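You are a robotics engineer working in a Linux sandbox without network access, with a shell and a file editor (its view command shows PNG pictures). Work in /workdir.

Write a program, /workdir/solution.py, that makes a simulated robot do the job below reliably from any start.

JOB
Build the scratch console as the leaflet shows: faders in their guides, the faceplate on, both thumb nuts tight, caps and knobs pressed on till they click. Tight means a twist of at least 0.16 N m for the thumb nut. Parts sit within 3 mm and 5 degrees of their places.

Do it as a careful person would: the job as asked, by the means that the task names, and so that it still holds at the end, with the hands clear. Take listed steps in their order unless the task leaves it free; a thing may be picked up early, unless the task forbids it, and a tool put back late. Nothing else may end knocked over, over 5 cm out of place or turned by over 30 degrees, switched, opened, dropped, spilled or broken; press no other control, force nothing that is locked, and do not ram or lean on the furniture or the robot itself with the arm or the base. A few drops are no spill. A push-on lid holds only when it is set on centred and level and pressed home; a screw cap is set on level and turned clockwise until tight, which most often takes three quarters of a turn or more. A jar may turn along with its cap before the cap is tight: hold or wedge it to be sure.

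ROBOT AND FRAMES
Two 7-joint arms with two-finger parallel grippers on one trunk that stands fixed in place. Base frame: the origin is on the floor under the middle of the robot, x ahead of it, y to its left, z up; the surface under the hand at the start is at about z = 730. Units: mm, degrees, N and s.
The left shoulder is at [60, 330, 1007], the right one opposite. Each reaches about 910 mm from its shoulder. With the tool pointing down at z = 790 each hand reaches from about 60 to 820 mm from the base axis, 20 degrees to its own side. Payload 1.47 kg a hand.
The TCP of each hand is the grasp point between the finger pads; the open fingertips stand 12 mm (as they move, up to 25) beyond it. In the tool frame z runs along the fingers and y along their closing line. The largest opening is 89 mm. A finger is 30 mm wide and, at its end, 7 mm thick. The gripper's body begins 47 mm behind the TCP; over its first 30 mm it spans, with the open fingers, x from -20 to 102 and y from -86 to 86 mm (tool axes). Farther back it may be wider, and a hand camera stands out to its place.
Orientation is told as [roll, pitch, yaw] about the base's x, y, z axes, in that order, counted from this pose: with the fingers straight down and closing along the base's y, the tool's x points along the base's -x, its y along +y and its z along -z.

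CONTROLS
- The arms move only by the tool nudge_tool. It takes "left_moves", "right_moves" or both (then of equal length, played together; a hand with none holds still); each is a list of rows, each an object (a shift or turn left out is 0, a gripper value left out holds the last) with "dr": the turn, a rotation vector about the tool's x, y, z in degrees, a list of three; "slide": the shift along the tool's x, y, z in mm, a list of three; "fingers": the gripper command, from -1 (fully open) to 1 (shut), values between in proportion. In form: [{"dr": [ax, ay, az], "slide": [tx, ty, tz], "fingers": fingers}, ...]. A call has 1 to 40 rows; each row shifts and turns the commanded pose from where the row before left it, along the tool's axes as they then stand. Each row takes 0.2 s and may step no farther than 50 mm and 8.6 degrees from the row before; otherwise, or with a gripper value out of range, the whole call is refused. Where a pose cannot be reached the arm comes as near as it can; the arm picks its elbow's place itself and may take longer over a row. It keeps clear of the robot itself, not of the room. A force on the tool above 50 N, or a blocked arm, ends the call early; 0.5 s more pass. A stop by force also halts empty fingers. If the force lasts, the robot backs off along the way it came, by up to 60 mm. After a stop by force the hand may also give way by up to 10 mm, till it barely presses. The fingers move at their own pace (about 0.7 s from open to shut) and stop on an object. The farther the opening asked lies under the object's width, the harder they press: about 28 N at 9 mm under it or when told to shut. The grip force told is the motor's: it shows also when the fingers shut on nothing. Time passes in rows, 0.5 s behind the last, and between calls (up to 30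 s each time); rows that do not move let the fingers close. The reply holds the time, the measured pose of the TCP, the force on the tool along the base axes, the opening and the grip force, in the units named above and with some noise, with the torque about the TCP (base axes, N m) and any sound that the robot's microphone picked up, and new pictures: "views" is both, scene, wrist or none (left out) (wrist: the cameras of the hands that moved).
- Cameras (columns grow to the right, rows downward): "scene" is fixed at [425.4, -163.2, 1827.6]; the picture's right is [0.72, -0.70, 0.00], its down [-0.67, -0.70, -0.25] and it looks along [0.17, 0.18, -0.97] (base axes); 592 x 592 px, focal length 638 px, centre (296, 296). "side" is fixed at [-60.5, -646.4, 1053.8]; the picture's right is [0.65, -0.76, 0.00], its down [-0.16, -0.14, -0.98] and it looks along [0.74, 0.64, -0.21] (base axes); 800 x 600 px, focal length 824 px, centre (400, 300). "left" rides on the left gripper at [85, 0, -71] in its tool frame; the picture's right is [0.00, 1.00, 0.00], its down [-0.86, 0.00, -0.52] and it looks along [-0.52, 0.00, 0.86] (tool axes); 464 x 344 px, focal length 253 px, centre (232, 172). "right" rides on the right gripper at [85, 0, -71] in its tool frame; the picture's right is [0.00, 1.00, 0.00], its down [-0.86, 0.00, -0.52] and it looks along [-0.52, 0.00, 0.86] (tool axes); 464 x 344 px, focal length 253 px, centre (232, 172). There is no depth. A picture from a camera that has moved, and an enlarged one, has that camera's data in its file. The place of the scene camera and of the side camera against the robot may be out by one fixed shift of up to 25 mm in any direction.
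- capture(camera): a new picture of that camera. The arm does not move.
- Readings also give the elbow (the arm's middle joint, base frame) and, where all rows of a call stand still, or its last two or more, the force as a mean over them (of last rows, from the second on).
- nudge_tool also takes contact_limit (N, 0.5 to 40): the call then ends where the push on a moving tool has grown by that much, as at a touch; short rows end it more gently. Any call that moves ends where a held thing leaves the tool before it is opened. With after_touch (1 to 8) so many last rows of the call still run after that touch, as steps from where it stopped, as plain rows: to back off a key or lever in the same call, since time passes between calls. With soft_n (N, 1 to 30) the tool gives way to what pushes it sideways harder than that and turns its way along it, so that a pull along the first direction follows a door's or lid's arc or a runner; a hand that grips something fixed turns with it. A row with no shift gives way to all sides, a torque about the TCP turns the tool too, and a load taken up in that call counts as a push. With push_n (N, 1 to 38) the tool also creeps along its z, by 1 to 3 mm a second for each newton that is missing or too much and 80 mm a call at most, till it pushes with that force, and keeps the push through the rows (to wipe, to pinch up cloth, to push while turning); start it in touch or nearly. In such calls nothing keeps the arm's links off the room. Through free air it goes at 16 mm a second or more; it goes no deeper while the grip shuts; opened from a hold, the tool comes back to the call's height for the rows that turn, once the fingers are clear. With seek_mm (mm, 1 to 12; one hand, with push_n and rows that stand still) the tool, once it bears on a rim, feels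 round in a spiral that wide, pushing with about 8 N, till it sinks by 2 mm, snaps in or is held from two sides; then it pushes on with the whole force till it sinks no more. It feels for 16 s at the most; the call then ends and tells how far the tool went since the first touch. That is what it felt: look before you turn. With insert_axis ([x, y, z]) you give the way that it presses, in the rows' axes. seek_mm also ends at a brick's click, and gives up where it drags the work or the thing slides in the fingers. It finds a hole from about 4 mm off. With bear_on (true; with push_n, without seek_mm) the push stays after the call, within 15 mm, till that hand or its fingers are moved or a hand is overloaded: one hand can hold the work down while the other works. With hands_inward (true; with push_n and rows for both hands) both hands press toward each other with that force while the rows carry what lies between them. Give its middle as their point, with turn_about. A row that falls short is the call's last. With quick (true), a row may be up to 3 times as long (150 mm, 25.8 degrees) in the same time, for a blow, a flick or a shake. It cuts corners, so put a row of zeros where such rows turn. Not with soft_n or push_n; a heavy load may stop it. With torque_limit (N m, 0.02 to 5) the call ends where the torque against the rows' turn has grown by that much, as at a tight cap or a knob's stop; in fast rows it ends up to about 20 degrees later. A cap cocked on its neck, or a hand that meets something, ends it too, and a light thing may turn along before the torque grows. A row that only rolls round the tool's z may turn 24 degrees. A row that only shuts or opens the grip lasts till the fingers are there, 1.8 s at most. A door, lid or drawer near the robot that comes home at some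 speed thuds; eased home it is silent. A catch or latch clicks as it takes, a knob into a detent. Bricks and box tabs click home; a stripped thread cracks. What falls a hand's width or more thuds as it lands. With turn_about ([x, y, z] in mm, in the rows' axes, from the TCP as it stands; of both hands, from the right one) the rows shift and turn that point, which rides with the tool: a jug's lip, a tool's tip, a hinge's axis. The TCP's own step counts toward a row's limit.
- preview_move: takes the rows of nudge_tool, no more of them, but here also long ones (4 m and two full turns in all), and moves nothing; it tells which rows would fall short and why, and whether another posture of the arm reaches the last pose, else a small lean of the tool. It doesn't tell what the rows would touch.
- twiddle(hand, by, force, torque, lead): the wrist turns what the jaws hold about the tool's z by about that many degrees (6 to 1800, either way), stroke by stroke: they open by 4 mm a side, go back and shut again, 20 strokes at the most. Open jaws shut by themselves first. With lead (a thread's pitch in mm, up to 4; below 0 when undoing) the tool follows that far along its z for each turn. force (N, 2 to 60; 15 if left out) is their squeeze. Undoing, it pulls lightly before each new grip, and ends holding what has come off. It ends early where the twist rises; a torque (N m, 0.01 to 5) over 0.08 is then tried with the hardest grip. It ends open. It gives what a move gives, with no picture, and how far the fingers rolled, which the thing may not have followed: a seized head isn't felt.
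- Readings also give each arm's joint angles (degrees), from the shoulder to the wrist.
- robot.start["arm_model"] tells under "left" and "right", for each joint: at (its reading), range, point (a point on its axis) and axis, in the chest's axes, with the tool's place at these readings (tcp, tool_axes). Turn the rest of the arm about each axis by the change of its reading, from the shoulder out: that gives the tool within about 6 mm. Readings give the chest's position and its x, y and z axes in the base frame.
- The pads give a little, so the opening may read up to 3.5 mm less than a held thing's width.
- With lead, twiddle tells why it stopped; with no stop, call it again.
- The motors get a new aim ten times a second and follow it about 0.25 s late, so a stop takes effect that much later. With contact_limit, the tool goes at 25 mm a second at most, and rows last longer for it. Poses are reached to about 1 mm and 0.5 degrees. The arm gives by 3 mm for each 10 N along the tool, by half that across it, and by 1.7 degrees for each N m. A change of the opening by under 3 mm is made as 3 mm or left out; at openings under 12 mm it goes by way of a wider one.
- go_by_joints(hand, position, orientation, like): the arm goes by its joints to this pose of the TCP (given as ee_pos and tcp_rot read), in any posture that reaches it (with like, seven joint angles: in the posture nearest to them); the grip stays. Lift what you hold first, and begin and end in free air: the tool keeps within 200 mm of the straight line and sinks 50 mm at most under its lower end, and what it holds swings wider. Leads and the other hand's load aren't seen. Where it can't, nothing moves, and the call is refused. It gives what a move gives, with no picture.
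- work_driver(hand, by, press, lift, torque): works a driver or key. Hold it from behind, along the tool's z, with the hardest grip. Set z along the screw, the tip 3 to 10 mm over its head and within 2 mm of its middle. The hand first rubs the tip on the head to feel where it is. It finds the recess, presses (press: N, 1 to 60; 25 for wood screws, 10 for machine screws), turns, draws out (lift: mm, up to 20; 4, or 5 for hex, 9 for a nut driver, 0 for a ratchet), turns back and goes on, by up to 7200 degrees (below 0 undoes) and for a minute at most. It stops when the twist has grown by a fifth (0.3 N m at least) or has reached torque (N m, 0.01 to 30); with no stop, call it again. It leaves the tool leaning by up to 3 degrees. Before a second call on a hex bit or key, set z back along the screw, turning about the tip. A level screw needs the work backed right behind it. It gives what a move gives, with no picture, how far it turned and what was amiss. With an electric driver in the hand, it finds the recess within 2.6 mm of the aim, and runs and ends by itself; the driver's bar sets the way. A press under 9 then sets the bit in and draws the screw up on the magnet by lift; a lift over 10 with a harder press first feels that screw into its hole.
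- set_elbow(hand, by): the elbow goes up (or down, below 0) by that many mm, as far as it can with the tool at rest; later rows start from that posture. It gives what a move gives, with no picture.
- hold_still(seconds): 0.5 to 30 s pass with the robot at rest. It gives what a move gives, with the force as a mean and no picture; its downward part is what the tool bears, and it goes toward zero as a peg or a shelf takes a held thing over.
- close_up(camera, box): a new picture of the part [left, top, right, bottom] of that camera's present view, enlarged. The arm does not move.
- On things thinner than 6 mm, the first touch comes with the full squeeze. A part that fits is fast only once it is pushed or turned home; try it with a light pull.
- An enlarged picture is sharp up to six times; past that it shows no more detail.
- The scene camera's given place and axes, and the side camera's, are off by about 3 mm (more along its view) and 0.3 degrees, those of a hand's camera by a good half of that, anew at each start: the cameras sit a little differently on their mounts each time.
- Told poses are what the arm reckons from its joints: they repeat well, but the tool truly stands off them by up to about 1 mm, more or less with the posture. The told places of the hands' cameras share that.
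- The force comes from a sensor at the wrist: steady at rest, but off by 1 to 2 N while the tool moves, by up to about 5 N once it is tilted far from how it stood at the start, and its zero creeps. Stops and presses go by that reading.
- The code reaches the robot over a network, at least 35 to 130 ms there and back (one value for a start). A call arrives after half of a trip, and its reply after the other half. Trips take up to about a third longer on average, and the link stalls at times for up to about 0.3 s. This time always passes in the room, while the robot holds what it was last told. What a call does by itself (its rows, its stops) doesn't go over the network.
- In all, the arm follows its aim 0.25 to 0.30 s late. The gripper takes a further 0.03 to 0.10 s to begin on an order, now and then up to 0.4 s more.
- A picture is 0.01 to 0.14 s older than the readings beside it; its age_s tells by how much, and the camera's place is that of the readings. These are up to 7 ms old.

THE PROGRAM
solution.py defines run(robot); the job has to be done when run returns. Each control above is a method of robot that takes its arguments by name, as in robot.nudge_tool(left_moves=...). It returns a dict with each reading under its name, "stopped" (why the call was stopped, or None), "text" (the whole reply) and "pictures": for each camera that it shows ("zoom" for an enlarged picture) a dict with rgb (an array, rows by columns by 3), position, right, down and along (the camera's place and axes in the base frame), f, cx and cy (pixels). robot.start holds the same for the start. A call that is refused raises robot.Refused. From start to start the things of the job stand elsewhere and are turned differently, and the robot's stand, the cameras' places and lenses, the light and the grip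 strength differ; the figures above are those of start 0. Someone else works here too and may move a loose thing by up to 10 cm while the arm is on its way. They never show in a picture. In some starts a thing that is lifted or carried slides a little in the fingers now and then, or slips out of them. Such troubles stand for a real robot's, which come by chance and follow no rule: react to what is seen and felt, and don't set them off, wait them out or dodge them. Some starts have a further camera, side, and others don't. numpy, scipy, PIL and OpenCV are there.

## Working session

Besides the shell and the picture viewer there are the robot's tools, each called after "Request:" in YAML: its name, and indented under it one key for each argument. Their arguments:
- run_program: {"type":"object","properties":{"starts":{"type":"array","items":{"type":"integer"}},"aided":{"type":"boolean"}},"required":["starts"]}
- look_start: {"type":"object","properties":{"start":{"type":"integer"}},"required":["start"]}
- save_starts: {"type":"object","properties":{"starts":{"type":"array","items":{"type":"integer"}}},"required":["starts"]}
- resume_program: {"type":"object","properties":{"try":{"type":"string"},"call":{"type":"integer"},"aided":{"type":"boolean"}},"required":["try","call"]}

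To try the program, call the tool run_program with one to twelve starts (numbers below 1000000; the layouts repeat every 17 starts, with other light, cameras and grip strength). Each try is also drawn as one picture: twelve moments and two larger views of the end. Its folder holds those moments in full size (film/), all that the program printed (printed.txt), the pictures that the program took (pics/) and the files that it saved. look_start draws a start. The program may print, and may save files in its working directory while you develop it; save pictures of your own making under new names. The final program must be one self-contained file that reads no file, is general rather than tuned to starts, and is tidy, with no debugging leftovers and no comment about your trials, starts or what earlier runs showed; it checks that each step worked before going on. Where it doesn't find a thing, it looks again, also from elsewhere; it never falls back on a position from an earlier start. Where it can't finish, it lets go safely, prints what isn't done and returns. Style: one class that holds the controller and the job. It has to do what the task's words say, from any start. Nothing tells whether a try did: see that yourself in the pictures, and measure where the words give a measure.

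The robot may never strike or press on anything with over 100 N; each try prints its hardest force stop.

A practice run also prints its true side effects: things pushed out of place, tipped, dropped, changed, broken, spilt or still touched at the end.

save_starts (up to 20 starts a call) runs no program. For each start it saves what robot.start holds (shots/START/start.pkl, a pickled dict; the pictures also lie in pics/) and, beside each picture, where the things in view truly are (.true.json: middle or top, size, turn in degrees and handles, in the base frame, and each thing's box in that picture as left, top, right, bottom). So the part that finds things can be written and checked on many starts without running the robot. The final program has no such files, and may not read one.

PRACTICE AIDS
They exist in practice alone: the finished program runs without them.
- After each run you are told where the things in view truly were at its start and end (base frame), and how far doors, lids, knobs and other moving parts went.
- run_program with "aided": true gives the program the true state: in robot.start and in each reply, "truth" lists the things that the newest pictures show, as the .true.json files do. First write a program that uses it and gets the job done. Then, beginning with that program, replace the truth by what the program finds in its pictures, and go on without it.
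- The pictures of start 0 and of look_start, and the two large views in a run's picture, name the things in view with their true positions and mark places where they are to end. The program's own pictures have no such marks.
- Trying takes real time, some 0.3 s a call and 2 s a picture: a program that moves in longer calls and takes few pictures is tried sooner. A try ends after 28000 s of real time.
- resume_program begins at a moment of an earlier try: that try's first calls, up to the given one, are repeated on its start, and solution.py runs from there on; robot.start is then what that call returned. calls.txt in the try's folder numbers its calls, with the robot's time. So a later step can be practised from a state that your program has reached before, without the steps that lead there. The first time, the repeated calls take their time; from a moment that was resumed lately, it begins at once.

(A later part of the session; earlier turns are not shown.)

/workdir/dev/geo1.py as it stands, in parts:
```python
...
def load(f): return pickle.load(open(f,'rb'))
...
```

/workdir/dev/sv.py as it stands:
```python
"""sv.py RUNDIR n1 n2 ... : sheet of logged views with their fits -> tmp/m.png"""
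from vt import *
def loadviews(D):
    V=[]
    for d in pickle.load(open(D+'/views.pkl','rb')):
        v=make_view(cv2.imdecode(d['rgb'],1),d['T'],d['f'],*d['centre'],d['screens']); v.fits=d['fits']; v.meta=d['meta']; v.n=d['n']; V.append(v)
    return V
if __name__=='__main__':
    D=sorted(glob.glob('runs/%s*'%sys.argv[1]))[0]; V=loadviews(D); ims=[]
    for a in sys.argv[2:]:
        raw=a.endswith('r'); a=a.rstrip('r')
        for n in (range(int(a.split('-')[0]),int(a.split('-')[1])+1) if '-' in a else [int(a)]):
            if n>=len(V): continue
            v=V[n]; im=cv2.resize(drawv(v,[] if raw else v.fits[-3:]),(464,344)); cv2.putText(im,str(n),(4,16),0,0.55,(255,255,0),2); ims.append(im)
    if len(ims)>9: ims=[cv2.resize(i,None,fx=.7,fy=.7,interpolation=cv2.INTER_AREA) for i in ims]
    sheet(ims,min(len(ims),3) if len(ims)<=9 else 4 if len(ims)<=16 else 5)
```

Request:
run_program:
  starts: [30,35,36,38,43,45]
  aided: true

```text
start 30: the program ran to its end; ended at 1543 s after 723 calls; force stops 0; side effects: none; picture: runs/018_start30/film.png
truly, at the start (base frame, mm): channel fader middle [778.0, -310.0, 751.0], turned 7.0 degrees; channel fader middle [649.0, -276.0, 751.0], turned 138.0 degrees; crossfader middle [542.0, -427.0, 751.0], turned 109.0 degrees; faceplate middle [559.0, 298.0, 740.0], turned -98.0 degrees; channel fader cap middle [583.0, -137.0, 736.0], turned -24.0 degrees; channel fader cap middle [609.0, -181.0, 736.0], turned 8.0 degrees; crossfader cap middle [564.0, -341.0, 736.0], turned 10.0 degrees; thumb nut middle [837.0, -358.0, 739.0], turned -46.0 degrees; thumb nut middle [544.0, -255.0, 739.0], turned 176.0 degrees; filter knob middle [511.0, -145.0, 740.0], turned 66.0 degrees; master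 knob middle [425.0, -94.0, 740.0], turned -22.0 degrees; filter knob middle [652.0, -177.0, 740.0], turned -62.0 degrees; console chassis middle [630.0, 0.0, 773.0], turned -90.0 degrees
truly, at the end (base frame, mm): channel fader middle [619.0, -54.0, 794.0], turned 89.0 degrees; channel fader middle [620.0, 55.0, 794.0], turned 89.0 degrees; crossfader middle [544.0, 1.0, 794.0], turned 179.0 degrees; faceplate middle [628.0, 0.0, 806.0], turned -91.0 degrees; channel fader cap middle [620.0, 55.0, 812.0], turned 89.0 degrees; channel fader cap middle [619.0, -54.0, 812.0], turned -91.0 degrees; crossfader cap middle [544.0, 1.0, 812.0], turned -1.0 degrees; thumb nut middle [524.0, 82.0, 807.0], turned -55.0 degrees; thumb nut middle [731.0, -82.0, 807.0], turned 156.0 degrees; filter knob middle [707.0, 47.0, 811.0], turned -31.0 degrees; master knob middle [706.0, -1.0, 811.0], turned -5.0 degrees; filter knob middle [705.0, -49.0, 811.0], turned -87.0 degrees
drop master knob t114 at <-300.9 49.5 57.2 x55>
!! t115 travel: the held thing left the tool (dev)
drop faceplate t306 at <-0.2 0.6 144.4 x0>
!! t308 travel: the held thing left the tool (dev)
drop thumb nut t476 at <65.6 -161.8 110.0 x18>
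!! t477 travel: the held thing left the tool (dev)
drop thumb nut t721 at <113.1 -445.9 125.3 x-10>
!! t722 travel: the held thing left the tool (dev)
drop crossfader cap t1160 at <-84.1 0.7 144.1 x90>
!! t1161 travel: the held thing left the tool (dev)
drop filter knob t1291 at <77.7 48.4 144.9 x38>
!! t1293 travel: the held thing left the tool (dev)
drop filter knob t1453 at <98.0 -122.6 145.1 x3>
!! t1454 travel: the held thing left the tool (dev)
The console is built.
calls 723 views 211 clock 1543 cpu 125 real 1378 MB 193

start 35: the program ran to its end; ended at 359 s after 208 calls; force stops 0; side effects: none; picture: runs/018_start35/film.png
truly, at the start (base frame, mm): channel fader middle [503.0, 110.0, 751.0], turned 1.0 degrees; channel fader middle [464.0, -356.0, 751.0], turned -172.0 degrees; crossfader middle [683.0, -272.0, 751.0], turned 25.0 degrees; faceplate middle [714.0, 415.0, 740.0], turned 125.0 degrees; channel fader cap middle [710.0, -160.0, 736.0], turned -75.0 degrees; channel fader cap middle [559.0, -224.0, 736.0], turned 10.0 degrees; crossfader cap middle [454.0, -104.0, 736.0], turned -148.0 degrees; thumb nut middle [630.0, -359.0, 739.0], turned -8.0 degrees; thumb nut middle [857.0, -283.0, 739.0], turned 118.0 degrees; filter knob middle [580.0, -323.0, 740.0], turned -29.0 degrees; master knob middle [638.0, -190.0, 740.0], turned 125.0 degrees; filter knob middle [439.0, -47.0, 740.0], turned 41.0 degrees; console chassis middle [680.0, 50.0, 773.0], turned -90.0 degrees
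truly, at the end (base frame, mm): channel fader middle [557.0, -124.0, 752.0], turned 23.0 degrees; channel fader middle [587.0, -441.0, 742.0], turned -132.0 degrees; crossfader middle [683.0, -272.0, 751.0], turned 25.0 degrees; faceplate middle [714.0, 415.0, 740.0], turned 125.0 degrees; channel fader cap middle [710.0, -160.0, 736.0], turned -75.0 degrees; channel fader cap middle [559.0, -224.0, 736.0], turned 10.0 degrees; crossfader cap middle [454.0, -104.0, 736.0], turned -148.0 degrees; thumb nut middle [630.0, -359.0, 739.0], turned -8.0 degrees; thumb nut middle [857.0, -283.0, 739.0], turned 118.0 degrees; filter knob middle [580.0, -323.0, 740.0], turned -29.0 degrees; master knob middle [638.0, -190.0, 740.0], turned 125.0 degrees; filter knob middle [456.0, -199.0, 740.0], turned 23.0 degrees
!! t205 travel: stopped in row 5 (right hand): the held thing left the tool; the commanded pose is now the
!! t304 travel: no clear way for the hand
!! t317 travel: no clear way for the hand
!! t328 travel: no clear way for the hand
!! t340 travel: no clear way for the hand
!! t351 travel: no clear way for the hand
Stopped: no clear way for the hand. Not fitted: channel fader, channel fader, crossfader, faceplate, thumb nut, thumb nut, channel cap, channel cap, crossfader cap, filter knob, master knob, filter knob
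calls 208 views 71 clock 359 cpu 51 real 307 MB 142

start 36: the program ran to its end; ended at 2081 s after 950 calls; force stops 0; side effects: none; picture: runs/018_start36/film.png
truly, at the start (base frame, mm): channel fader middle [529.0, -217.0, 751.0], turned -40.0 degrees; channel fader middle [427.0, -237.0, 751.0], turned 107.0 degrees; crossfader middle [598.0, -306.0, 751.0], turned -106.0 degrees; faceplate middle [462.0, 211.0, 740.0], turned 99.0 degrees; channel fader cap middle [701.0, -474.0, 736.0], turned -27.0 degrees; channel fader cap middle [727.0, -180.0, 736.0], turned 99.0 degrees; crossfader cap middle [714.0, -235.0, 736.0], turned 11.0 degrees; thumb nut middle [347.0, -453.0, 739.0], turned -107.0 degrees; thumb nut middle [714.0, -413.0, 739.0], turned -95.0 degrees; filter knob middle [603.0, -201.0, 740.0], turned 145.0 degrees; master knob middle [407.0, -139.0, 740.0], turned 51.0 degrees; filter knob middle [468.0, -338.0, 740.0], turned 40.0 degrees; console chassis middle [580.0, -50.0, 773.0], turned -90.0 degrees
truly, at the end (base frame, mm): channel fader middle [572.0, -105.0, 794.0], turned -90.0 degrees; channel fader middle [572.0, 5.0, 794.0], turned 90.0 degrees; crossfader middle [496.0, -49.0, 794.0], turned 0.0 degrees; faceplate middle [580.0, -50.0, 806.0], turned -90.0 degrees; channel fader cap middle [572.0, 5.0, 812.0], turned -90.0 degrees; channel fader cap middle [572.0, -105.0, 812.0], turned 90.0 degrees; crossfader cap middle [496.0, -49.0, 812.0], turned 0.0 degrees; thumb nut middle [685.0, -130.0, 807.0], turned -84.0 degrees; thumb nut middle [475.0, 30.0, 807.0], turned -70.0 degrees; filter knob middle [658.0, -98.0, 811.0], turned 59.0 degrees; master knob middle [658.0, -50.0, 811.0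], turned 41.0 degrees; filter knob middle [658.0, -2.0, 811.0], turned 72.0 degrees
drop channel fader t171 at <-8.5 -54.7 151.4 x-0>
!! t172 travel: the held thing left the tool (dev)
drop faceplate t618 at <-25.7 102.3 146.0 x-114>
!! t619 travel: the held thing left the tool (dev)
!! t833 travel: stopped in row 9 (right hand): the held thing left the tool; the commanded pose is now the
drop thumb nut t906 at <105.0 -114.7 139.6 x12>
!! t908 travel: the held thing left the tool (dev)
!! t963 travel: stopped in row 7 (right hand): the held thing left the tool; the commanded pose is now the
drop channel cap t1446 at <6.5 23.0 141.7 x3>
!! t1448 travel: the held thing left the tool (dev)
drop channel cap t1586 at <71.1 -229.8 122.2 x36>
!! t1588 travel: the held thing left the tool (dev)
drop crossfader cap t1750 at <-41.9 -51.4 145.4 x90>
!! t1752 travel: the held thing left the tool (dev)
drop master knob t1868 at <-142.3 -75.4 145.4 x29>
!! t1870 travel: the held thing left the tool (dev)
drop filter knob t1958 at <78.0 -48.3 145.0 x-16>
!! t1959 travel: the held thing left the tool (dev)
The console is built.
calls 950 views 296 clock 2081 cpu 194 real 1740 MB 233

start 38: the program ran to its end; ended at 1845 s after 897 calls; force stops 0; side effects: none; picture: runs/018_start38/film.png
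truly, at the start (base frame, mm): channel fader middle [451.0, -93.0, 751.0], turned -54.0 degrees; channel fader middle [505.0, -212.0, 751.0], turned 95.0 degrees; crossfader middle [744.0, -414.0, 751.0], turned 90.0 degrees; faceplate middle [611.0, 312.0, 740.0], turned -81.0 degrees; channel fader cap middle [523.0, -325.0, 736.0], turned 95.0 degrees; channel fader cap middle [629.0, -352.0, 736.0], turned -132.0 degrees; crossfader cap middle [784.0, -338.0, 736.0], turned -102.0 degrees; thumb nut middle [720.0, -253.0, 739.0], turned 137.0 degrees; thumb nut middle [599.0, -193.0, 739.0], turned 65.0 degrees; filter knob middle [574.0, -134.0, 740.0], turned 164.0 degrees; master knob middle [481.0, -278.0, 740.0], turned -48.0 degrees; filter knob middle [584.0, -254.0, 740.0], turned -21.0 degrees; console chassis middle [680.0, 50.0, 773.0], turned -90.0 degrees
truly, at the end (base frame, mm): channel fader middle [504.0, 103.0, 794.0], turned -91.0 degrees; channel fader middle [502.0, -7.0, 794.0], turned 89.0 degrees; crossfader middle [427.0, 49.0, 794.0], turned 180.0 degrees; faceplate middle [511.0, 48.0, 806.0], turned -90.0 degrees; channel fader cap middle [523.0, -325.0, 736.0], turned 95.0 degrees; channel fader cap middle [629.0, -352.0, 736.0], turned -132.0 degrees; crossfader cap middle [784.0, -338.0, 736.0], turned -102.0 degrees; thumb nut middle [537.0, 43.0, 825.0], turned 175.0 degrees; thumb nut middle [615.0, -34.0, 807.0], turned -22.0 degrees; filter knob middle [574.0, -134.0, 740.0], turned 164.0 degrees; master knob middle [481.0, -278.0, 740.0], turned -48.0 degrees; filter knob middle [584.0, -254.0, 740.0], turned -21.0 degrees
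drop channel fader t205 at <-7.3 54.5 153.5 x0>
!! t206 travel: the held thing left the tool (dev)
!! t508 find: no channel fader was found
!! t643 find: no channel fader was found
drop faceplate t898 at <79.9 170.6 145.7 x7>
!! t899 travel: the held thing left the tool (dev)
drop thumb nut t983 at <104.3 -79.8 143.7 x29>
!! t984 travel: the held thing left the tool (dev)
drop thumb nut t1197 at <-51.0 52.6 146.0 x46>
!! t1198 travel: the held thing left the tool (dev)
!! t1315 find: no thumb nut was found
!! t1446 find: no thumb nut was found
!! t1573 find: no thumb nut was found
!! t1705 find: no thumb nut was found
!! t1833 find: no thumb nut was found
Stopped: no thumb nut was found. Not fitted: thumb nut, channel cap, channel cap, crossfader cap, filter knob, master knob, filter knob
calls 897 views 341 clock 1844 cpu 172 real 1422 MB 277

start 43: the program ran to its end; ended at 1578 s after 736 calls; force stops 0; side effects: none; picture: runs/018_start43/film.png
truly, at the start (base frame, mm): channel fader middle [425.0, -326.0, 751.0], turned 134.0 degrees; channel fader middle [534.0, -412.0, 751.0], turned -46.0 degrees; crossfader middle [631.0, -349.0, 751.0], turned 44.0 degrees; faceplate middle [389.0, 192.0, 740.0], turned 84.0 degrees; channel fader cap middle [456.0, -479.0, 736.0], turned 55.0 degrees; channel fader cap middle [520.0, -272.0, 736.0], turned -55.0 degrees; crossfader cap middle [611.0, -520.0, 736.0], turned -168.0 degrees; thumb nut middle [398.0, -121.0, 739.0], turned -134.0 degrees; thumb nut middle [449.0, -251.0, 739.0], turned -24.0 degrees; filter knob middle [416.0, -29.0, 740.0], turned 37.0 degrees; master knob middle [617.0, -476.0, 740.0], turned -114.0 degrees; filter knob middle [782.0, -290.0, 740.0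], turned -87.0 degrees; console chassis middle [580.0, -50.0, 773.0], turned -90.0 degrees
truly, at the end (base frame, mm): channel fader middle [571.0, 4.0, 794.0], turned 90.0 degrees; channel fader middle [571.0, -106.0, 794.0], turned -90.0 degrees; crossfader middle [495.0, -51.0, 794.0], turned -180.0 degrees; faceplate middle [579.0, -51.0, 806.0], turned -90.0 degrees; channel fader cap middle [571.0, -106.0, 812.0], turned 90.0 degrees; channel fader cap middle [571.0, 4.0, 812.0], turned -90.0 degrees; crossfader cap middle [495.0, -51.0, 812.0], turned -179.0 degrees; thumb nut middle [685.0, -130.0, 807.0], turned -177.0 degrees; thumb nut middle [474.0, 29.0, 807.0], turned -39.0 degrees; filter knob middle [657.0, -2.0, 811.0], turned 70.0 degrees; master knob middle [657.0, -50.0, 811.0], turned -75.0 degrees; filter knob middle [658.0, -98.0, 811.0], turned -131.0 degrees
drop channel fader t113 at <-7.0 54.9 151.1 x-0>
!! t114 travel: the held thing left the tool (dev)
drop channel fader t261 at <-7.5 -55.7 152.8 x-0>
!! t262 travel: the held thing left the tool (dev)
drop crossfader t373 at <-42.6 -53.6 152.6 x61>
!! t375 travel: the held thing left the tool (dev)
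drop thumb nut t592 at <19.0 -130.0 115.4 x12>
!! t593 travel: the held thing left the tool (dev)
drop channel cap t1052 at <18.2 -81.7 135.9 x-20>
!! t1054 travel: the held thing left the tool (dev)
drop crossfader cap t1236 at <-22.0 -533.8 62.6 x-88 t8>
!! t1237 travel: the held thing left the tool (dev)
drop master knob t1393 at <71.6 -337.2 129.9 x-5>
!! t1394 travel: the held thing left the tool (dev)
The console is built.
calls 736 views 221 clock 1578 cpu 123 real 1366 MB 213

start 45: the program ran to its end; ended at 2635 s after 1416 calls; force stops 0; side effects: none; picture: runs/018_start45/film.png
truly, at the start (base frame, mm): channel fader middle [508.0, -68.0, 751.0], turned 178.0 degrees; channel fader middle [614.0, -209.0, 751.0], turned 109.0 degrees; crossfader middle [730.0, -321.0, 751.0], turned 134.0 degrees; faceplate middle [589.0, 449.0, 740.0], turned -57.0 degrees; channel fader cap middle [718.0, -191.0, 736.0], turned 36.0 degrees; channel fader cap middle [567.0, -114.0, 736.0], turned 71.0 degrees; crossfader cap middle [424.0, 132.0, 736.0], turned 67.0 degrees; thumb nut middle [413.0, 2.0, 739.0], turned 108.0 degrees; thumb nut middle [701.0, -94.0, 739.0], turned -72.0 degrees; filter knob middle [797.0, 26.0, 740.0], turned 166.0 degrees; master knob middle [521.0, -305.0, 740.0], turned -50.0 degrees; filter knob middle [748.0, -51.0, 740.0], turned 118.0 degrees; console chassis middle [630.0, 100.0, 773.0], turned -90.0 degrees
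truly, at the end (base frame, mm): channel fader middle [621.0, 154.0, 794.0], turned 88.0 degrees; channel fader middle [616.0, 44.0, 794.0], turned 88.0 degrees; crossfader middle [543.0, 102.0, 794.0], turned 178.0 degrees; faceplate middle [628.0, 98.0, 806.0], turned -92.0 degrees; channel fader cap middle [616.0, 44.0, 812.0], turned -93.0 degrees; channel fader cap middle [621.0, 154.0, 812.0], turned -92.0 degrees; crossfader cap middle [543.0, 102.0, 812.0], turned 177.0 degrees; thumb nut middle [729.0, 14.0, 807.0], turned 59.0 degrees; thumb nut middle [526.0, 183.0, 807.0], turned 71.0 degrees; filter knob middle [703.0, 47.0, 811.0], turned -100.0 degrees; master knob middle [705.0, 95.0, 811.0], turned 30.0 degrees; filter knob middle [707.0, 143.0, 811.0], turned 124.0 degrees
drop crossfader cap t102 at <-223.1 -201.2 56.4 x65>
!! t103 travel: the held thing left the tool (dev)
drop channel fader t235 at <-7.7 -55.7 152.2 x-0>
!! t237 travel: the held thing left the tool (dev)
drop thumb nut t495 at <27.7 -130.6 118.9 x55>
!! t497 travel: the held thing left the tool (dev)
!! t713 travel: stopped in row 9 (right hand): the held thing left the tool; the commanded pose is now the
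!! t771 travel: stopped in row 8 (right hand): the held thing left the tool; the commanded pose is now the
!! t1009 present: the thumb nut slid in the fingers
!! t1051 present: the thumb nut slid in the fingers
drop channel cap t1471 at <12.9 31.0 146.1 x7>
!! t1472 travel: the held thing left the tool (dev)
!! t1579 travel: stopped in row 9 (right hand): the held thing left the tool; the commanded pose is now the
!! t1699 feel: stopped in row 5 (right hand): the held thing left the tool; the commanded pose is now the
drop channel cap t1723 at <86.4 -138.3 120.0 x45>
!! t1725 travel: the held thing left the tool (dev)
!! t1757 travel: stopped in row 11 (right hand): the held thing left the tool; the commanded pose is now th
!! t1909 travel: stopped in row 18 (right hand): the held thing left the tool; the commanded pose is now th
drop crossfader cap t1986 at <-27.4 -48.1 144.2 x61>
!! t1988 travel: the held thing left the tool (dev)
drop filter knob t2132 at <99.1 -215.3 59.8 x-5 t15>
!! t2134 travel: the held thing left the tool (dev)
drop master knob t2254 at <99.9 -67.4 141.2 x42>
!! t2255 travel: the held thing left the tool (dev)
drop filter knob t2382 at <78.0 -48.0 145.7 x86>
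!! t2384 travel: the held thing left the tool (dev)
!! t2489 travel: stopped in row 4 (right hand): the held thing left the tool; the commanded pose is now the
The console is built.
calls 1416 views 441 clock 2635 cpu 219 real 2174 MB 328
```

```bash
cd /workdir; n=$(grep -n '!! ' runs/018_start35/log.txt | head -1 | cut -d: -f1); tail -n +$((n-12)) runs/018_start35/log.txt | grep -vE 'locate|look_down|support' | sed 's/^ *//' | cut -c1-170 | head -90
```

```text
inspect channel fader<465.9 -354.5 729.6 x98> 0.75/82 
recognise view34 [ 465.9 -354.5  729.6] 15 -> channel fader<463.9 -355.2 730.0 x98> 0.97/199
inspect -> True 
feel <463.9 -355.2 775.8 x-82> 5.00 -> False @<464.2 -354.1 775.3 x-82> F[ 0.  -0.2 -0.2] o36.9 t199
feel <463.9 -355.2 767.8 x-82> 3 -> False @<463.6 -355.4 767.5 x-82> F[ 0.  -0.3  0. ] o36.9 t201
grip 0 -> None @<463.6 -355.4 767.6 x-82> F[ 0.2 -0.3  0.1] o23.9 t202
pick -> True 
feel <463.6 -355.4 782.6 x-82> 5 11 -> False @<463.4 -355.5 782.6 x-82> F[ 0.  -0.3 -0.4] o23.9 t204
present channel fader 
placing -> <-8.0 55.0 43.2 x180> 
>> call 115 ['stopped in row 5 (right hand): the held thing left the tool; the commanded pose is now the measured one'] @<478.2 -334.8 845.2 x-78> F[-0.2 -0.8 -0.3] o0.0 
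!! travel RuntimeError('stopped in row 5 (right hand): the held thing left the tool; the commanded pose is now the measured one') @<478.2 -334.8 845.2 x-78> F[-0.2 -0.8 -
recover 
grip 8.00 -> None @<478.3 -334.3 845.1 x-77> F[ 0.  -0.5 -0.1] o8.0 t207
fit channel fader 
resume channel fader 
grip 36 -> None @<478.3 -334.3 845.1 x-77> F[-0.1 -0.4  0. ] o36.1 t208
sitting channel fader [ 0.   3.7  7.4 11.1] 
travel <487.1 123.0 872.1 x44> @<487.1 122.9 872.2 x44> F[-0.1 -0.2  0. ] o36.1 t213 [45 35  3 84 -2 61  4]
travel <479.4 97.7 872.1 x104> @<479.8 97.7 872.6 x104> F[ 0.2  0.1 -0.3] o36.1 t216 [ 34  31  14  92  -8  58 -54]
resume -> False 
fetch channel fader 
grip 20 -> None @<479.9 97.7 872.5 x104> F[ 0.2  0.1 -0.2] o20.1 t218
travel <451.2 71.5 944.9 x46 t30> @<451.2 71.3 944.5 x46 t30> F[ 0.1 -0.4  0. ] o20.1 t221 [ 35   3  10 130  -1  17   0]
travel <354.6 50.7 944.9 x52 t30> @<354.9 50.6 945.6 x52 t30> F[-0.1 -0.4 -0.1] o20.1 t223 [ 40 -12  13 146   6  16  -4]
travel <558.1 57.9 944.9 x38 t30> @<557.5 59.1 944.1 x38 t30> F[ 0.  -0.5  0. ] o20.1 t226 [ 31  16   8 114  -4  21   3]
travel <348.8 -147.0 944.9 x-33 t30> @<347.8 -146.1 944.0 x-34 t30> F[-0.3 -0.2  0. ] o20.1 t229 [ 46 -28   3 151 -34  57 101]
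travel <552.3 -179.3 944.9 x17 t30> @<552.5 -180.0 945.3 x17 t30> F[ 0.  -0.2  0.2] o20.1 t232 [ 48  -6 -32 139 -10  16   8]
travel <755.2 62.8 944.9 x29 t30> @<755.0 63.1 944.0 x30 t30> F[-0.1 -0.4  0.3] o20.1 t235 [ 40  52 -20  56  21  44  -9]
travel <751.7 -176.3 944.9 x12 t30> @<751.3 -176.6 944.6 x12 t30> F[-0.3 -0.2 -0.1] o20.1 t238 [ 35  32 -26  92  25  30 -15]
travel <372.4 -382.0 944.9 x-76 t30> @<372.8 -382.7 944.8 x-76 t30> F[ 0.1 -0.1  0. ] o20.1 t242 [ 134   53 -128  156   14   52   64]
recognise view45 [ 496.5 -352.   730. ] 36 -> channel fader<487.7 -353.5 741.4 x11 t90> 0.72/64
find -> channel fader<487.7 -353.5 741.4 x11 t90> 0.72/64 cpu3.1
fitting_grasp -> None 
reset_posture 
swing <533.5 -409.8 990.0 x-10> @<533.6 -409.9 989.8 x-9> F[ 0.  -0.2 -0.1] o20.1 t250 [  9   1 -19 112   0  67  -1]
travel <505.7 -326.2 819.8 x-3> @<505.5 -326.1 820.0 x-3> F[-0.1 -0.2  0.1] o20.1 t253 [ 14   9 -13 133   3  38   1]
inspect channel fader<487.7 -353.5 741.4 x11 t90> 0.72/64 
recognise view47 [ 498.5 -351.3  729.7] 15 -> channel fader<488.1 -352.9 741.8 x12 t90> 0.87/148
inspect -> True 
find -> channel fader<488.1 -352.9 741.8 x12 t90> 0.72/64 
fitting_grasp -> None 
move_aside channel fader<488.1 -352.9 741.8 x12 t90> 0.72/64 
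moving_plan -> (grasp(<498.8 -350.7 748.5 x12> w77 o89),<505.0 -450.0 748.4 x45>) 
pick channel fader<488.1 -352.9 741.8 x12 t90> 0.72/64 grasp(<498.8 -350.7 748.5 x12> w77 o89) 
grip 88.80 -> None @<505.5 -326.1 820.1 x-3> F[ 0.  -0.2  0. ] o88.9 t255
travel <498.8 -350.7 798.5 x12> @<499.2 -350.8 798.4 x12> F[ 0.  -0.4 -0.2] o88.9 t257 [ 10  11 -12 135   4  35 -18]
inspect channel fader<488.1 -352.9 741.8 x12 t90> 0.72/64 
FORGET channel fader<488.1 -352.9 741.8 x12 t90> 0.72/64 by notice view 48
inspect -> False 
pick -> False 
grip 20 -> None @<499.3 -350.8 798.5 x12> F[ 0.  -0.3 -0.3] o19.8 t259
travel <467.7 -328.2 944.9 x-33 t30> @<466.7 -328.7 944.8 x-33 t30> F[ 0.2 -0.2  0.1] o19.8 t262 [  3 -24   3 153 -34  31  65]
recognise view50 [ 467.7 -416.1  730. ] 33 -> channel cap<464.0 -395.7 736.1 x102 t90> 0.78/33
recognise view51 [ 478.5 -428.1  730. ] 22 -> None
travel <552.1 -411.5 944.9 x-10 t30> @<552.4 -411.7 944.6 x-10 t30> F[-0.2 -0.3  0. ] o19.8 t269 [ 14  -9 -24 142 -10  16   8]
travel <372.4 -382.0 944.9 x-76 t30> @<372.1 -381.5 944.9 x-76 t30> F[-0.2  0.1 -0.3] o19.8 t273 [ -1 -34   9 155 -30  58  99]
recognise view54 [ 476.2 -424.6  730. ] 23 -> channel fader<460.0 -415.9 741.3 x12 t90> 0.84/89
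REPLACED ['channel cap<464.0 -395.7 736.1 x102 t90> 0.78/33'] by channel fader<460.0 -415.9 741.3 x12 t90> 0.84/89
find -> channel fader<460.0 -415.9 741.3 x12 t90> 0.84/89 cpu7.8
fitting_grasp -> None 
travel <481.3 -418.8 819.7 x18> @<481.1 -419.7 819.7 x18> F[-0.1 -0.2 -0.1] o19.8 t279 [  8   7 -20 136   4  37 -33]
inspect channel fader<460.0 -415.9 741.3 x12 t90> 0.84/89 
recognise view56 [ 470.8 -413.6  729.6] 15 -> channel fader<459.6 -415.6 742.2 x12 t90> 0.87/142
inspect -> True 
find -> channel fader<459.6 -415.6 742.2 x12 t90> 0.84/89 
fitting_grasp -> None 
move_aside channel fader<459.6 -415.6 742.2 x12 t90> 0.84/89 
moving_plan -> (grasp(<470.3 -413.2 748.8 x12> w77 o89),<580.0 -450.0 748.4 x47>) 
pick channel fader<459.6 -415.6 742.2 x12 t90> 0.84/89 grasp(<470.3 -413.2 748.8 x12> w77 o89) 
grip 88.80 -> None @<481.1 -419.5 819.9 x18> F[ 0.  -0.2 -0.1] o88.9 t282
travel <470.3 -413.2 798.8 x12> @<469.8 -412.8 799.7 x13> F[ 0.2 -0.3  0. ] o88.9 t283 [  9   8 -20 139   5  33 -28]
inspect channel fader<459.6 -415.6 742.2 x12 t90> 0.84/89 
recognise view58 [ 470.3 -413.2  730.5] 15 -> channel fader<459.2 -415.6 742.4 x12 t90> 0.87/153
inspect -> True 
feel <470.0 -413.3 757.1 x12> 5.00 -> False @<470.1 -413.2 756.5 x12> F[ 0.1  0.  -0.3] o88.9 t287
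feel <470.0 -413.3 749.1 x12> 3 -> False @<470.2 -413.2 749.4 x12> F[ 0.1 -0.4 -0.1] o88.9 t288
grip 0 -> None @<471.1 -413.7 749.8 x12> F[-0.5 -0.1  2.5] o78.3 t290
pick -> True 
feel <471.1 -413.7 764.8 x12> 5 11 -> False @<470.2 -413.7 763.8 x12> F[-0.1 -0.2 -0.6] o78.3 t292
put_down <580.7 -449.2 749.1 x47> 
travel <580.7 -449.2 779.1 x47> @<580.5 -449.3 778.7 x47> F[ 0.  -0.2 -0.4] o78.3 t295 [ -1  28 -13 113   9  39 -66]
check_hold -> True 
feel <580.7 -449.2 754.8 x47> 5 -> False @<581.4 -448.8 754.6 x47> F[-0.1 -0.3 -0.5] o78.3 t297
feel <580.7 -449.2 749.1 x47> 2 3 -> False @<580.0 -448.7 750.2 x47> F[0.8 0.2 1.9] o78.3 t299
grip 88.80 -> None @<579.8 -449.5 749.7 x47> F[-0.1  0.1  0. ] o88.9 t301
find -> channel fader<571.6 -458.2 741.7 x47 t90> 0.84/89 
fitting_grasp -> None 
move_aside channel fader<571.6 -458.2 741.7 x47 t90> 0.84/89 
moving_plan -> (grasp(<608.3 -418.8 756.9 x-133 t60> w6 o14),<569.6 -461.1 783.9 x-133 t30>) 
```

```bash
cd /workdir; n=$(grep -n 'DROP channel fader' runs/018_start38/log.txt | head -1 | cut -d: -f1); m=$(grep -n 'fit crossfader' runs/018_start38/log.txt | head -1 | cut -d: -f1); sed -n "$n,${m}p" runs/018_start38/log.txt | grep -vE 'locate|look_down|travel|grip |feel|height|>>|reset_p|swing' | sed 's/^ *//' | cut -c1-130 | head -90
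```

```text
DROP channel fader 11 13
recover 
fit channel fader 
resume channel fader 
sitting channel fader [ 0.   3.7  7.4 11.1] 
support (view41) <504.7 104.0 770.1 x-1> 0.50 276
support (view41) <504.4 103.7 778.8 x-1> 0.29 291
support (view41) <504.5 103.8 779.4 x-1> 0.29 293
support (view41) <505.0 105.3 785.7 x-1 t5> 0.61 390
support (view42) <504.1 103.7 770.0 x-1> 0.47 273
support (view42) <504.6 103.6 779.9 x-1> 0.31 292
support (view42) <504.6 103.7 780.7 x-1> 0.37 293
support (view42) <503.9 105.8 786.9 x-1 t6> 0.59 384
resume -> False 
fetch channel fader 
study channel fader (view53,view54,view55,view56) array (43.20,54.30,66.00) 
tilted (view53,view54,view55,view56) <526.4 19.0 776.8 x164 t4> 0.44/-82
tilted (view53,view54,view55,view56) <523.5 14.5 770.3 x166 t31> 0.47/-36
tilted (view53,view54,view55,view56) <528.4 25.5 779.9 x164 t27> 0.56/96
study channel fader (view67,view68,view69,view70) array (43.20,54.30,66.00) 
tilted (view67,view68,view69,view70) <527.6 13.3 782.9 x167 t30> 0.45/-69
tilted (view67,view68,view69,view70) <522.0 9.6 772.9 x166 t42> 0.46/-52
tilted (view67,view68,view69,view70) <521.7 5.5 795.0 x164 t59> 0.48/-28
find -> channel fader<479.3 -124.3 730.0 x26> 0.72/84 cpu23.5
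fitting_grasp -> grasp(<479.3 -124.3 767.8 x26> w23 o37) 
pick channel fader<479.3 -124.3 730.0 x26> 0.72/84 grasp(<479.3 -124.3 767.8 x26> w23 o37) 
inspect channel fader<479.3 -124.3 730.0 x26> 0.72/84 
support (view72) <479.6 -124.1 729.8 x26> 0.97 411
recognise view72 [ 479.3 -124.3  730. ] 15 -> channel fader<479.5 -124.2 729.7 x26> 0.97/194
inspect -> True 
pick -> True 
present channel fader 
placing -> <-8.0 55.0 43.2 x0> 
support (view73) <511.6 48.0 730.0 x-1> 0.82 1398
fit_console -> True 
check_hold -> True 
support (view74) <503.5 104.6 844.3 x-1> 0.92 311
enter_place channel fader 
sitting channel fader (0) 
support (view75) <505.3 103.2 773.8 x-1> 0.97 376
sitting -> channel fader<505.3 103.2 773.8 x-1> 
fit channel fader 
fetch channel fader 
study channel fader (view86,view87,view88,view89) array (43.20,54.30,66.00) 
tilted (view86,view87,view88,view89) <505.2 94.1 805.5 x-180 t33> 0.45/-34
tilted (view86,view87,view88,view89) <524.4 12.8 768.9 x164 t33> 0.52/19
tilted (view86,view87,view88,view89) <528.2 25.3 780.0 x164 t27> 0.56/89
study channel fader (view100,view101,view102,view103) array (43.20,54.30,66.00) 
tilted (view100,view101,view102,view103) <511.6 122.2 812.6 x-2 t69> 0.49/-12
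tilted (view100,view101,view102,view103) <511.8 121.5 826.6 x-1 t60> 0.51/7
tilted (view100,view101,view102,view103) <513.2 101.6 814.6 x89 t80> 0.54/35
!! find RuntimeError('no channel fader was found') @<470.0 23.2 944.7 x-122> F[ 0.2  0.3 -0.3] o19.4 t508 [12.7, 10.1, 25.7, 109.5
recover 
fit channel fader 
fetch channel fader 
study channel fader (view114,view115,view116,view117) array (43.20,54.30,66.00) 
tilted (view114,view115,view116,view117) <504.4 113.6 795.1 x-93 t79> 0.43/-45
tilted (view114,view115,view116,view117) <524.1 13.3 769.0 x164 t32> 0.51/13
tilted (view114,view115,view116,view117) <528.3 25.5 780.3 x164 t27> 0.57/112
study channel fader (view128,view129,view130,view131) array (43.20,54.30,66.00) 
tilted (view128,view129,view130,view131) <511.7 122.0 811.2 x-1 t68> 0.48/-18
tilted (view128,view129,view130,view131) <522.1 6.4 791.6 x73 t82> 0.49/-12
tilted (view128,view129,view130,view131) <511.5 123.2 810.8 x-91 t81> 0.50/-2
!! find RuntimeError('no channel fader was found') @<470.7 23.7 945.6 x-122> F[-0.2 -0.1 -0.5] o19.4 t643 [-3.8, 12.4, 43.7, 109.3
recover 
fit channel fader 
fetch channel fader 
study channel fader (view142,view143,view144,view145) array (43.20,54.30,66.00) 
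tilted (view142,view143,view144,view145) <525.2 15.1 779.3 x164 t13> 0.49/-19
tilted (view142,view143,view144,view145) <528.2 25.4 780.1 x164 t27> 0.55/73
tilted (view142,view143,view144,view145) <524.3 12.5 784.5 x164 t54> 0.72/347
find -> channel fader<524.3 12.5 784.5 x164 t54> cpu11.5
fitting_grasp -> None 
inspect channel fader<524.3 12.5 784.5 x164 t54> 
support (view147) <524.4 12.2 784.5 x164 t54> 0.96 356
recognise view147 [526.3  21.3 772.3] 15 -> None
inspect -> True 
find -> channel fader<524.4 12.2 784.5 x164 t54> 
fitting_grasp -> None 
move_aside channel fader<524.4 12.2 784.5 x164 t54> 
moving_plan -> (grasp(<524.1 15.1 799.6 x77 t36> w77 o85),<455.0 -150.0 752.4 x-36>) 
pick channel fader<524.4 12.2 784.5 x164 t54> grasp(<524.1 15.1 799.6 x77 t36> w77 o85) 
inspect channel fader<524.4 12.2 784.5 x164 t54> 
support (view149) <524.3 12.2 784.2 x164 t54> 0.79 410
recognise view149 [526.4  21.  772.3] 15 -> None
inspect -> True 
pick -> True 
put_down <455.0 -150.0 753.0 x-36> 
check_hold -> True 
support (view150) <446.1 -143.8 771.3 x-35 t89> 0.96 328
```

```bash
cd /workdir; grep -A40 'moving_plan -> (grasp(<608.3' runs/018_start35/log.txt | head -40 | grep -vE 'locate|look_down' | sed 's/^ *//' | cut -c1-190;  python3 dev/sv.py 018_start38 41r 53r 54r 55r 56r 147 ; cp tmp/m.png tmp/m1.png; python3 - <<'E'
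import pickle
V=pickle.load(open('/workdir/runs/018_start38/views.pkl','rb')); print(len(V))
E
grep -n 'study thumb nut' runs/018_start38/log.txt | head -3 | cut -c1-150; grep -A12 'DROP thumb nut' runs/018_start38/log.txt | tail -3 | cut -c1-150
```

```text
moving_plan -> (grasp(<608.3 -418.8 756.9 x-133 t60> w6 o14),<569.6 -461.1 783.9 x-133 t30>) 
pick channel fader<571.6 -458.2 741.7 x47 t90> 0.84/89 grasp(<608.3 -418.8 756.9 x-133 t60> w6 o14) 
grip 14.00 -> None @<580.0 -449.5 799.2 x47> F[ 0.2 -0.4 -0.2] o13.7 t304
!! travel RuntimeError('no clear way for the hand') @<580.0 -449.5 799.2 x47> F[ 0.2 -0.4 -0.2] o13.7 t304 [-1.2, 25.7, -12.6, 113.0, 8.4, 42.2, -65.8]
recover 
grip 13.70 -> None @<580.0 -449.5 799.2 x47> F[ 0.1 -0.4 -0.3] o13.7 t306
fit channel fader 
resume channel fader 
grip 36 -> None @<580.0 -449.5 799.2 x47> F[ 0.1 -0.3 -0.4] o35.7 t307
sitting channel fader [ 0.   3.7  7.4 11.1] 
travel <487.1 123.0 872.1 x44> @<485.2 122.8 871.3 x45> F[ 0.1 -0.3 -0.2] o35.7 t312 [48 34 -2 85  1 61  2]
support (view60) <504.9 104.1 771.1 x-2> 0.45 276
support (view60) <505.1 103.4 779.0 x-2> 0.28 290
support (view60) <505.2 103.6 779.6 x-2> 0.28 292
support (view60) <505.0 105.0 786.7 x-2 t4> 0.64 384
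travel <479.4 97.7 872.1 x104> @<479.2 98.0 872.7 x104> F[ 0.1  0.  -0.2] o35.7 t316 [ 38  30  10  92  -6  58 -55]
support (view61) <504.3 103.5 771.1 x-2> 0.48 275
support (view61) <505.0 103.5 780.2 x-2> 0.31 288
support (view61) <505.1 103.6 781.4 x-2> 0.36 289
support (view61) <504.2 105.4 787.9 x-2 t5> 0.62 374
resume -> False 
fetch channel fader 
find -> channel fader<571.6 -458.2 741.7 x47 t90> 0.84/89 
fitting_grasp -> None 
move_aside channel fader<571.6 -458.2 741.7 x47 t90> 0.84/89 
moving_plan -> (grasp(<608.3 -418.8 756.9 x-133 t60> w6 o14),<569.6 -461.1 783.9 x-133 t30>) 
pick channel fader<571.6 -458.2 741.7 x47 t90> 0.84/89 grasp(<608.3 -418.8 756.9 x-133 t60> w6 o14) 
grip 14.00 -> None @<479.3 98.1 872.6 x104> F[ 0.   0.  -0.2] o13.7 t317
!! travel RuntimeError('no clear way for the hand') @<479.3 98.1 872.6 x104> F[ 0.   0.  -0.2] o13.7 t317 [37.6, 30.3, 9.8, 91.8, -5.7, 58.4, -55.0]
recover 
grip 13.70 -> None @<479.3 98.1 872.6 x104> F[ 0.  -0.1 -0.2] o13.7 t319
fit channel fader 
resume channel fader 
grip 36 -> None @<479.3 98.1 872.6 x104> F[ 0.1  0.  -0.1] o35.7 t320
sitting channel fader [ 0.   3.7  7.4 11.1] 
support (view62) <504.4 103.5 770.9 x-2> 0.47 275
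support (view62) <505.1 103.5 780.2 x-2> 0.30 288
support (view62) <505.1 103.6 781.3 x-2> 0.34 289
support (view62) <504.3 105.3 787.2 x-2 t5> 0.61 377
travel <487.1 123.0 872.1 x44> @<487.8 123.1 871.5 x44> F[ 0.1 -0.1  0. ] o35.7 t324 [46 35  0 85  0 61  2]
341
1096:      study thumb nut (view203,view204,view205,view206) array (68.00) 
1143:      study thumb nut (view217,view218,view219,view220) array (68.00) 
1211:      study thumb nut (view233,view234,view235,view236) array (68.00) 
      support (view190) <406.2 128.4 803.0 x-1> 0.10 148
      support (view190) <406.5 128.4 803.4 x-1> 0.09 146
      support (view190) <406.7 128.5 805.7 x-1> 0.06 142
```

View /workdir/tmp/m1.png

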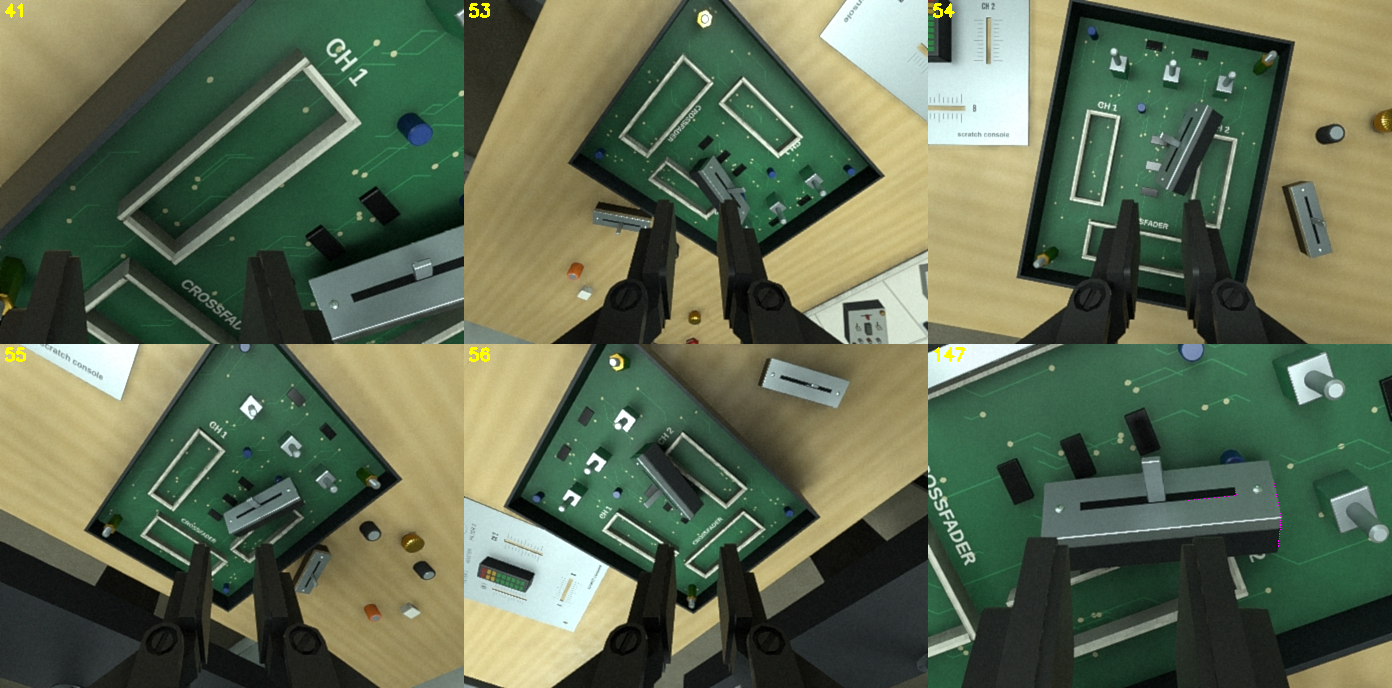

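```bash
cd /workdir; grep -B9 -A12 '!! present' runs/018_start45/log.txt | sed 's/^ *//' | cut -c1-150 | grep -vE 'feel|grip '
```

```text
pick -> True 
present thumb nut 
placing -> <-105.0 80.0 68.0 x165> 
travel <359.3 183.8 874.6 x54> @<358.8 183.6 874.2 x54> F[-0.2  0.   0.1] o25.9 t1009 [47 30 16 94 -9 58 12]
support (view180) <458.9 95.1 730.2 x-3> 0.89 1006
fit_console -> True 
check_hold -> False 
support (view181) <359.0 184.1 844.4 x162> 0.62 163
!! present RuntimeError('the thumb nut slid in the fingers') @<358.8 183.6 874.2 x54> F[-0.2  0.   0.1] o25.9 t1009 [47.1, 29.6, 15.5, 93.5, -9.1, 58.
recover 
check_hold -> False 
support (view182) <359.3 184.5 859.5 x162> 0.66 162
put_down <454.4 -100.7 759.4 x30> 
travel <454.4 -100.7 789.4 x30> @<454.9 -100.5 789.6 x30> F[-0.2 -0.1  0. ] o25.9 t1016 [ 25  15   5 131  -3  35   2]
check_hold -> False 
support (view183) <455.0 -100.1 759.6 x139> 0.64 164
look_down 458.88 95.10 300 
--
pick -> True 
present thumb nut 
placing -> <-105.0 80.0 68.0 x165> 
travel <359.0 182.4 874.2 x54> @<360.0 183.2 873.8 x53> F[ 0.1 -0.3  0.2] o25.9 t1051 [ 42  30  21  93 -13  58  14]
support (view189) <458.6 95.2 730.0 x-3> 0.89 1000
fit_console -> True 
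check_hold -> False 
support (view190) <359.8 183.2 844.7 x162> 0.65 164
!! present RuntimeError('the thumb nut slid in the fingers') @<360.0 183.2 873.8 x53> F[ 0.1 -0.3  0.2] o25.9 t1051 [42.3, 30.5, 21.4, 93.4, -12.7, 58
recover 
check_hold -> False 
support (view191) <360.0 183.3 859.7 x162> 0.65 164
put_down <455.1 -100.3 758.8 x30> 
travel <455.1 -100.3 788.8 x30> @<455.3 -100.2 788.9 x30> F[0.  0.  0.1] o25.7 t1058 [ 19  15  11 131  -6  34   4]
check_hold -> False 
support (view192) <455.2 -100.0 759.9 x139> 0.64 162
look_down 458.61 95.20 300 
```

```bash
cd /workdir; python3 dev/sv.py 018_start45 181 182r 183 190 192r 178 179 187 188; grep -h -A1 'check_hold' runs/01[5-8]_*/log.txt | grep support | awk '{print $(NF-1)}' | sort -n | awk '{a[NR]=$1} END {print NR, a[1],a[5],a[10],a[20],a[int(NR/10)],a[int(NR/2)]}'; grep -A14 'fit thumb nut' runs/018_start45/log.txt | grep -E 'pick|inspect' | cut -c1-150
```

```text
527 0.58 0.65 0.75 0.81 0.87 0.96
    pick thumb nut<380.0 -99.4 730.0 x-8> 0.85/53 grasp(<380.0 -99.4 760.5 x36> w25 o39) 
      inspect thumb nut<380.0 -99.4 730.0 x-8> 0.85/53 
      inspect -> True cpu2.6
    pick -> False cpu2.6
    pick thumb nut<699.4 -95.0 730.0 x-0> 0.80/53 grasp(<699.4 -95.0 760.5 x20> w25 o39) 
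      inspect thumb nut<699.4 -95.0 730.0 x-0> 0.80/53 
      inspect -> True 
    pick -> True 
```

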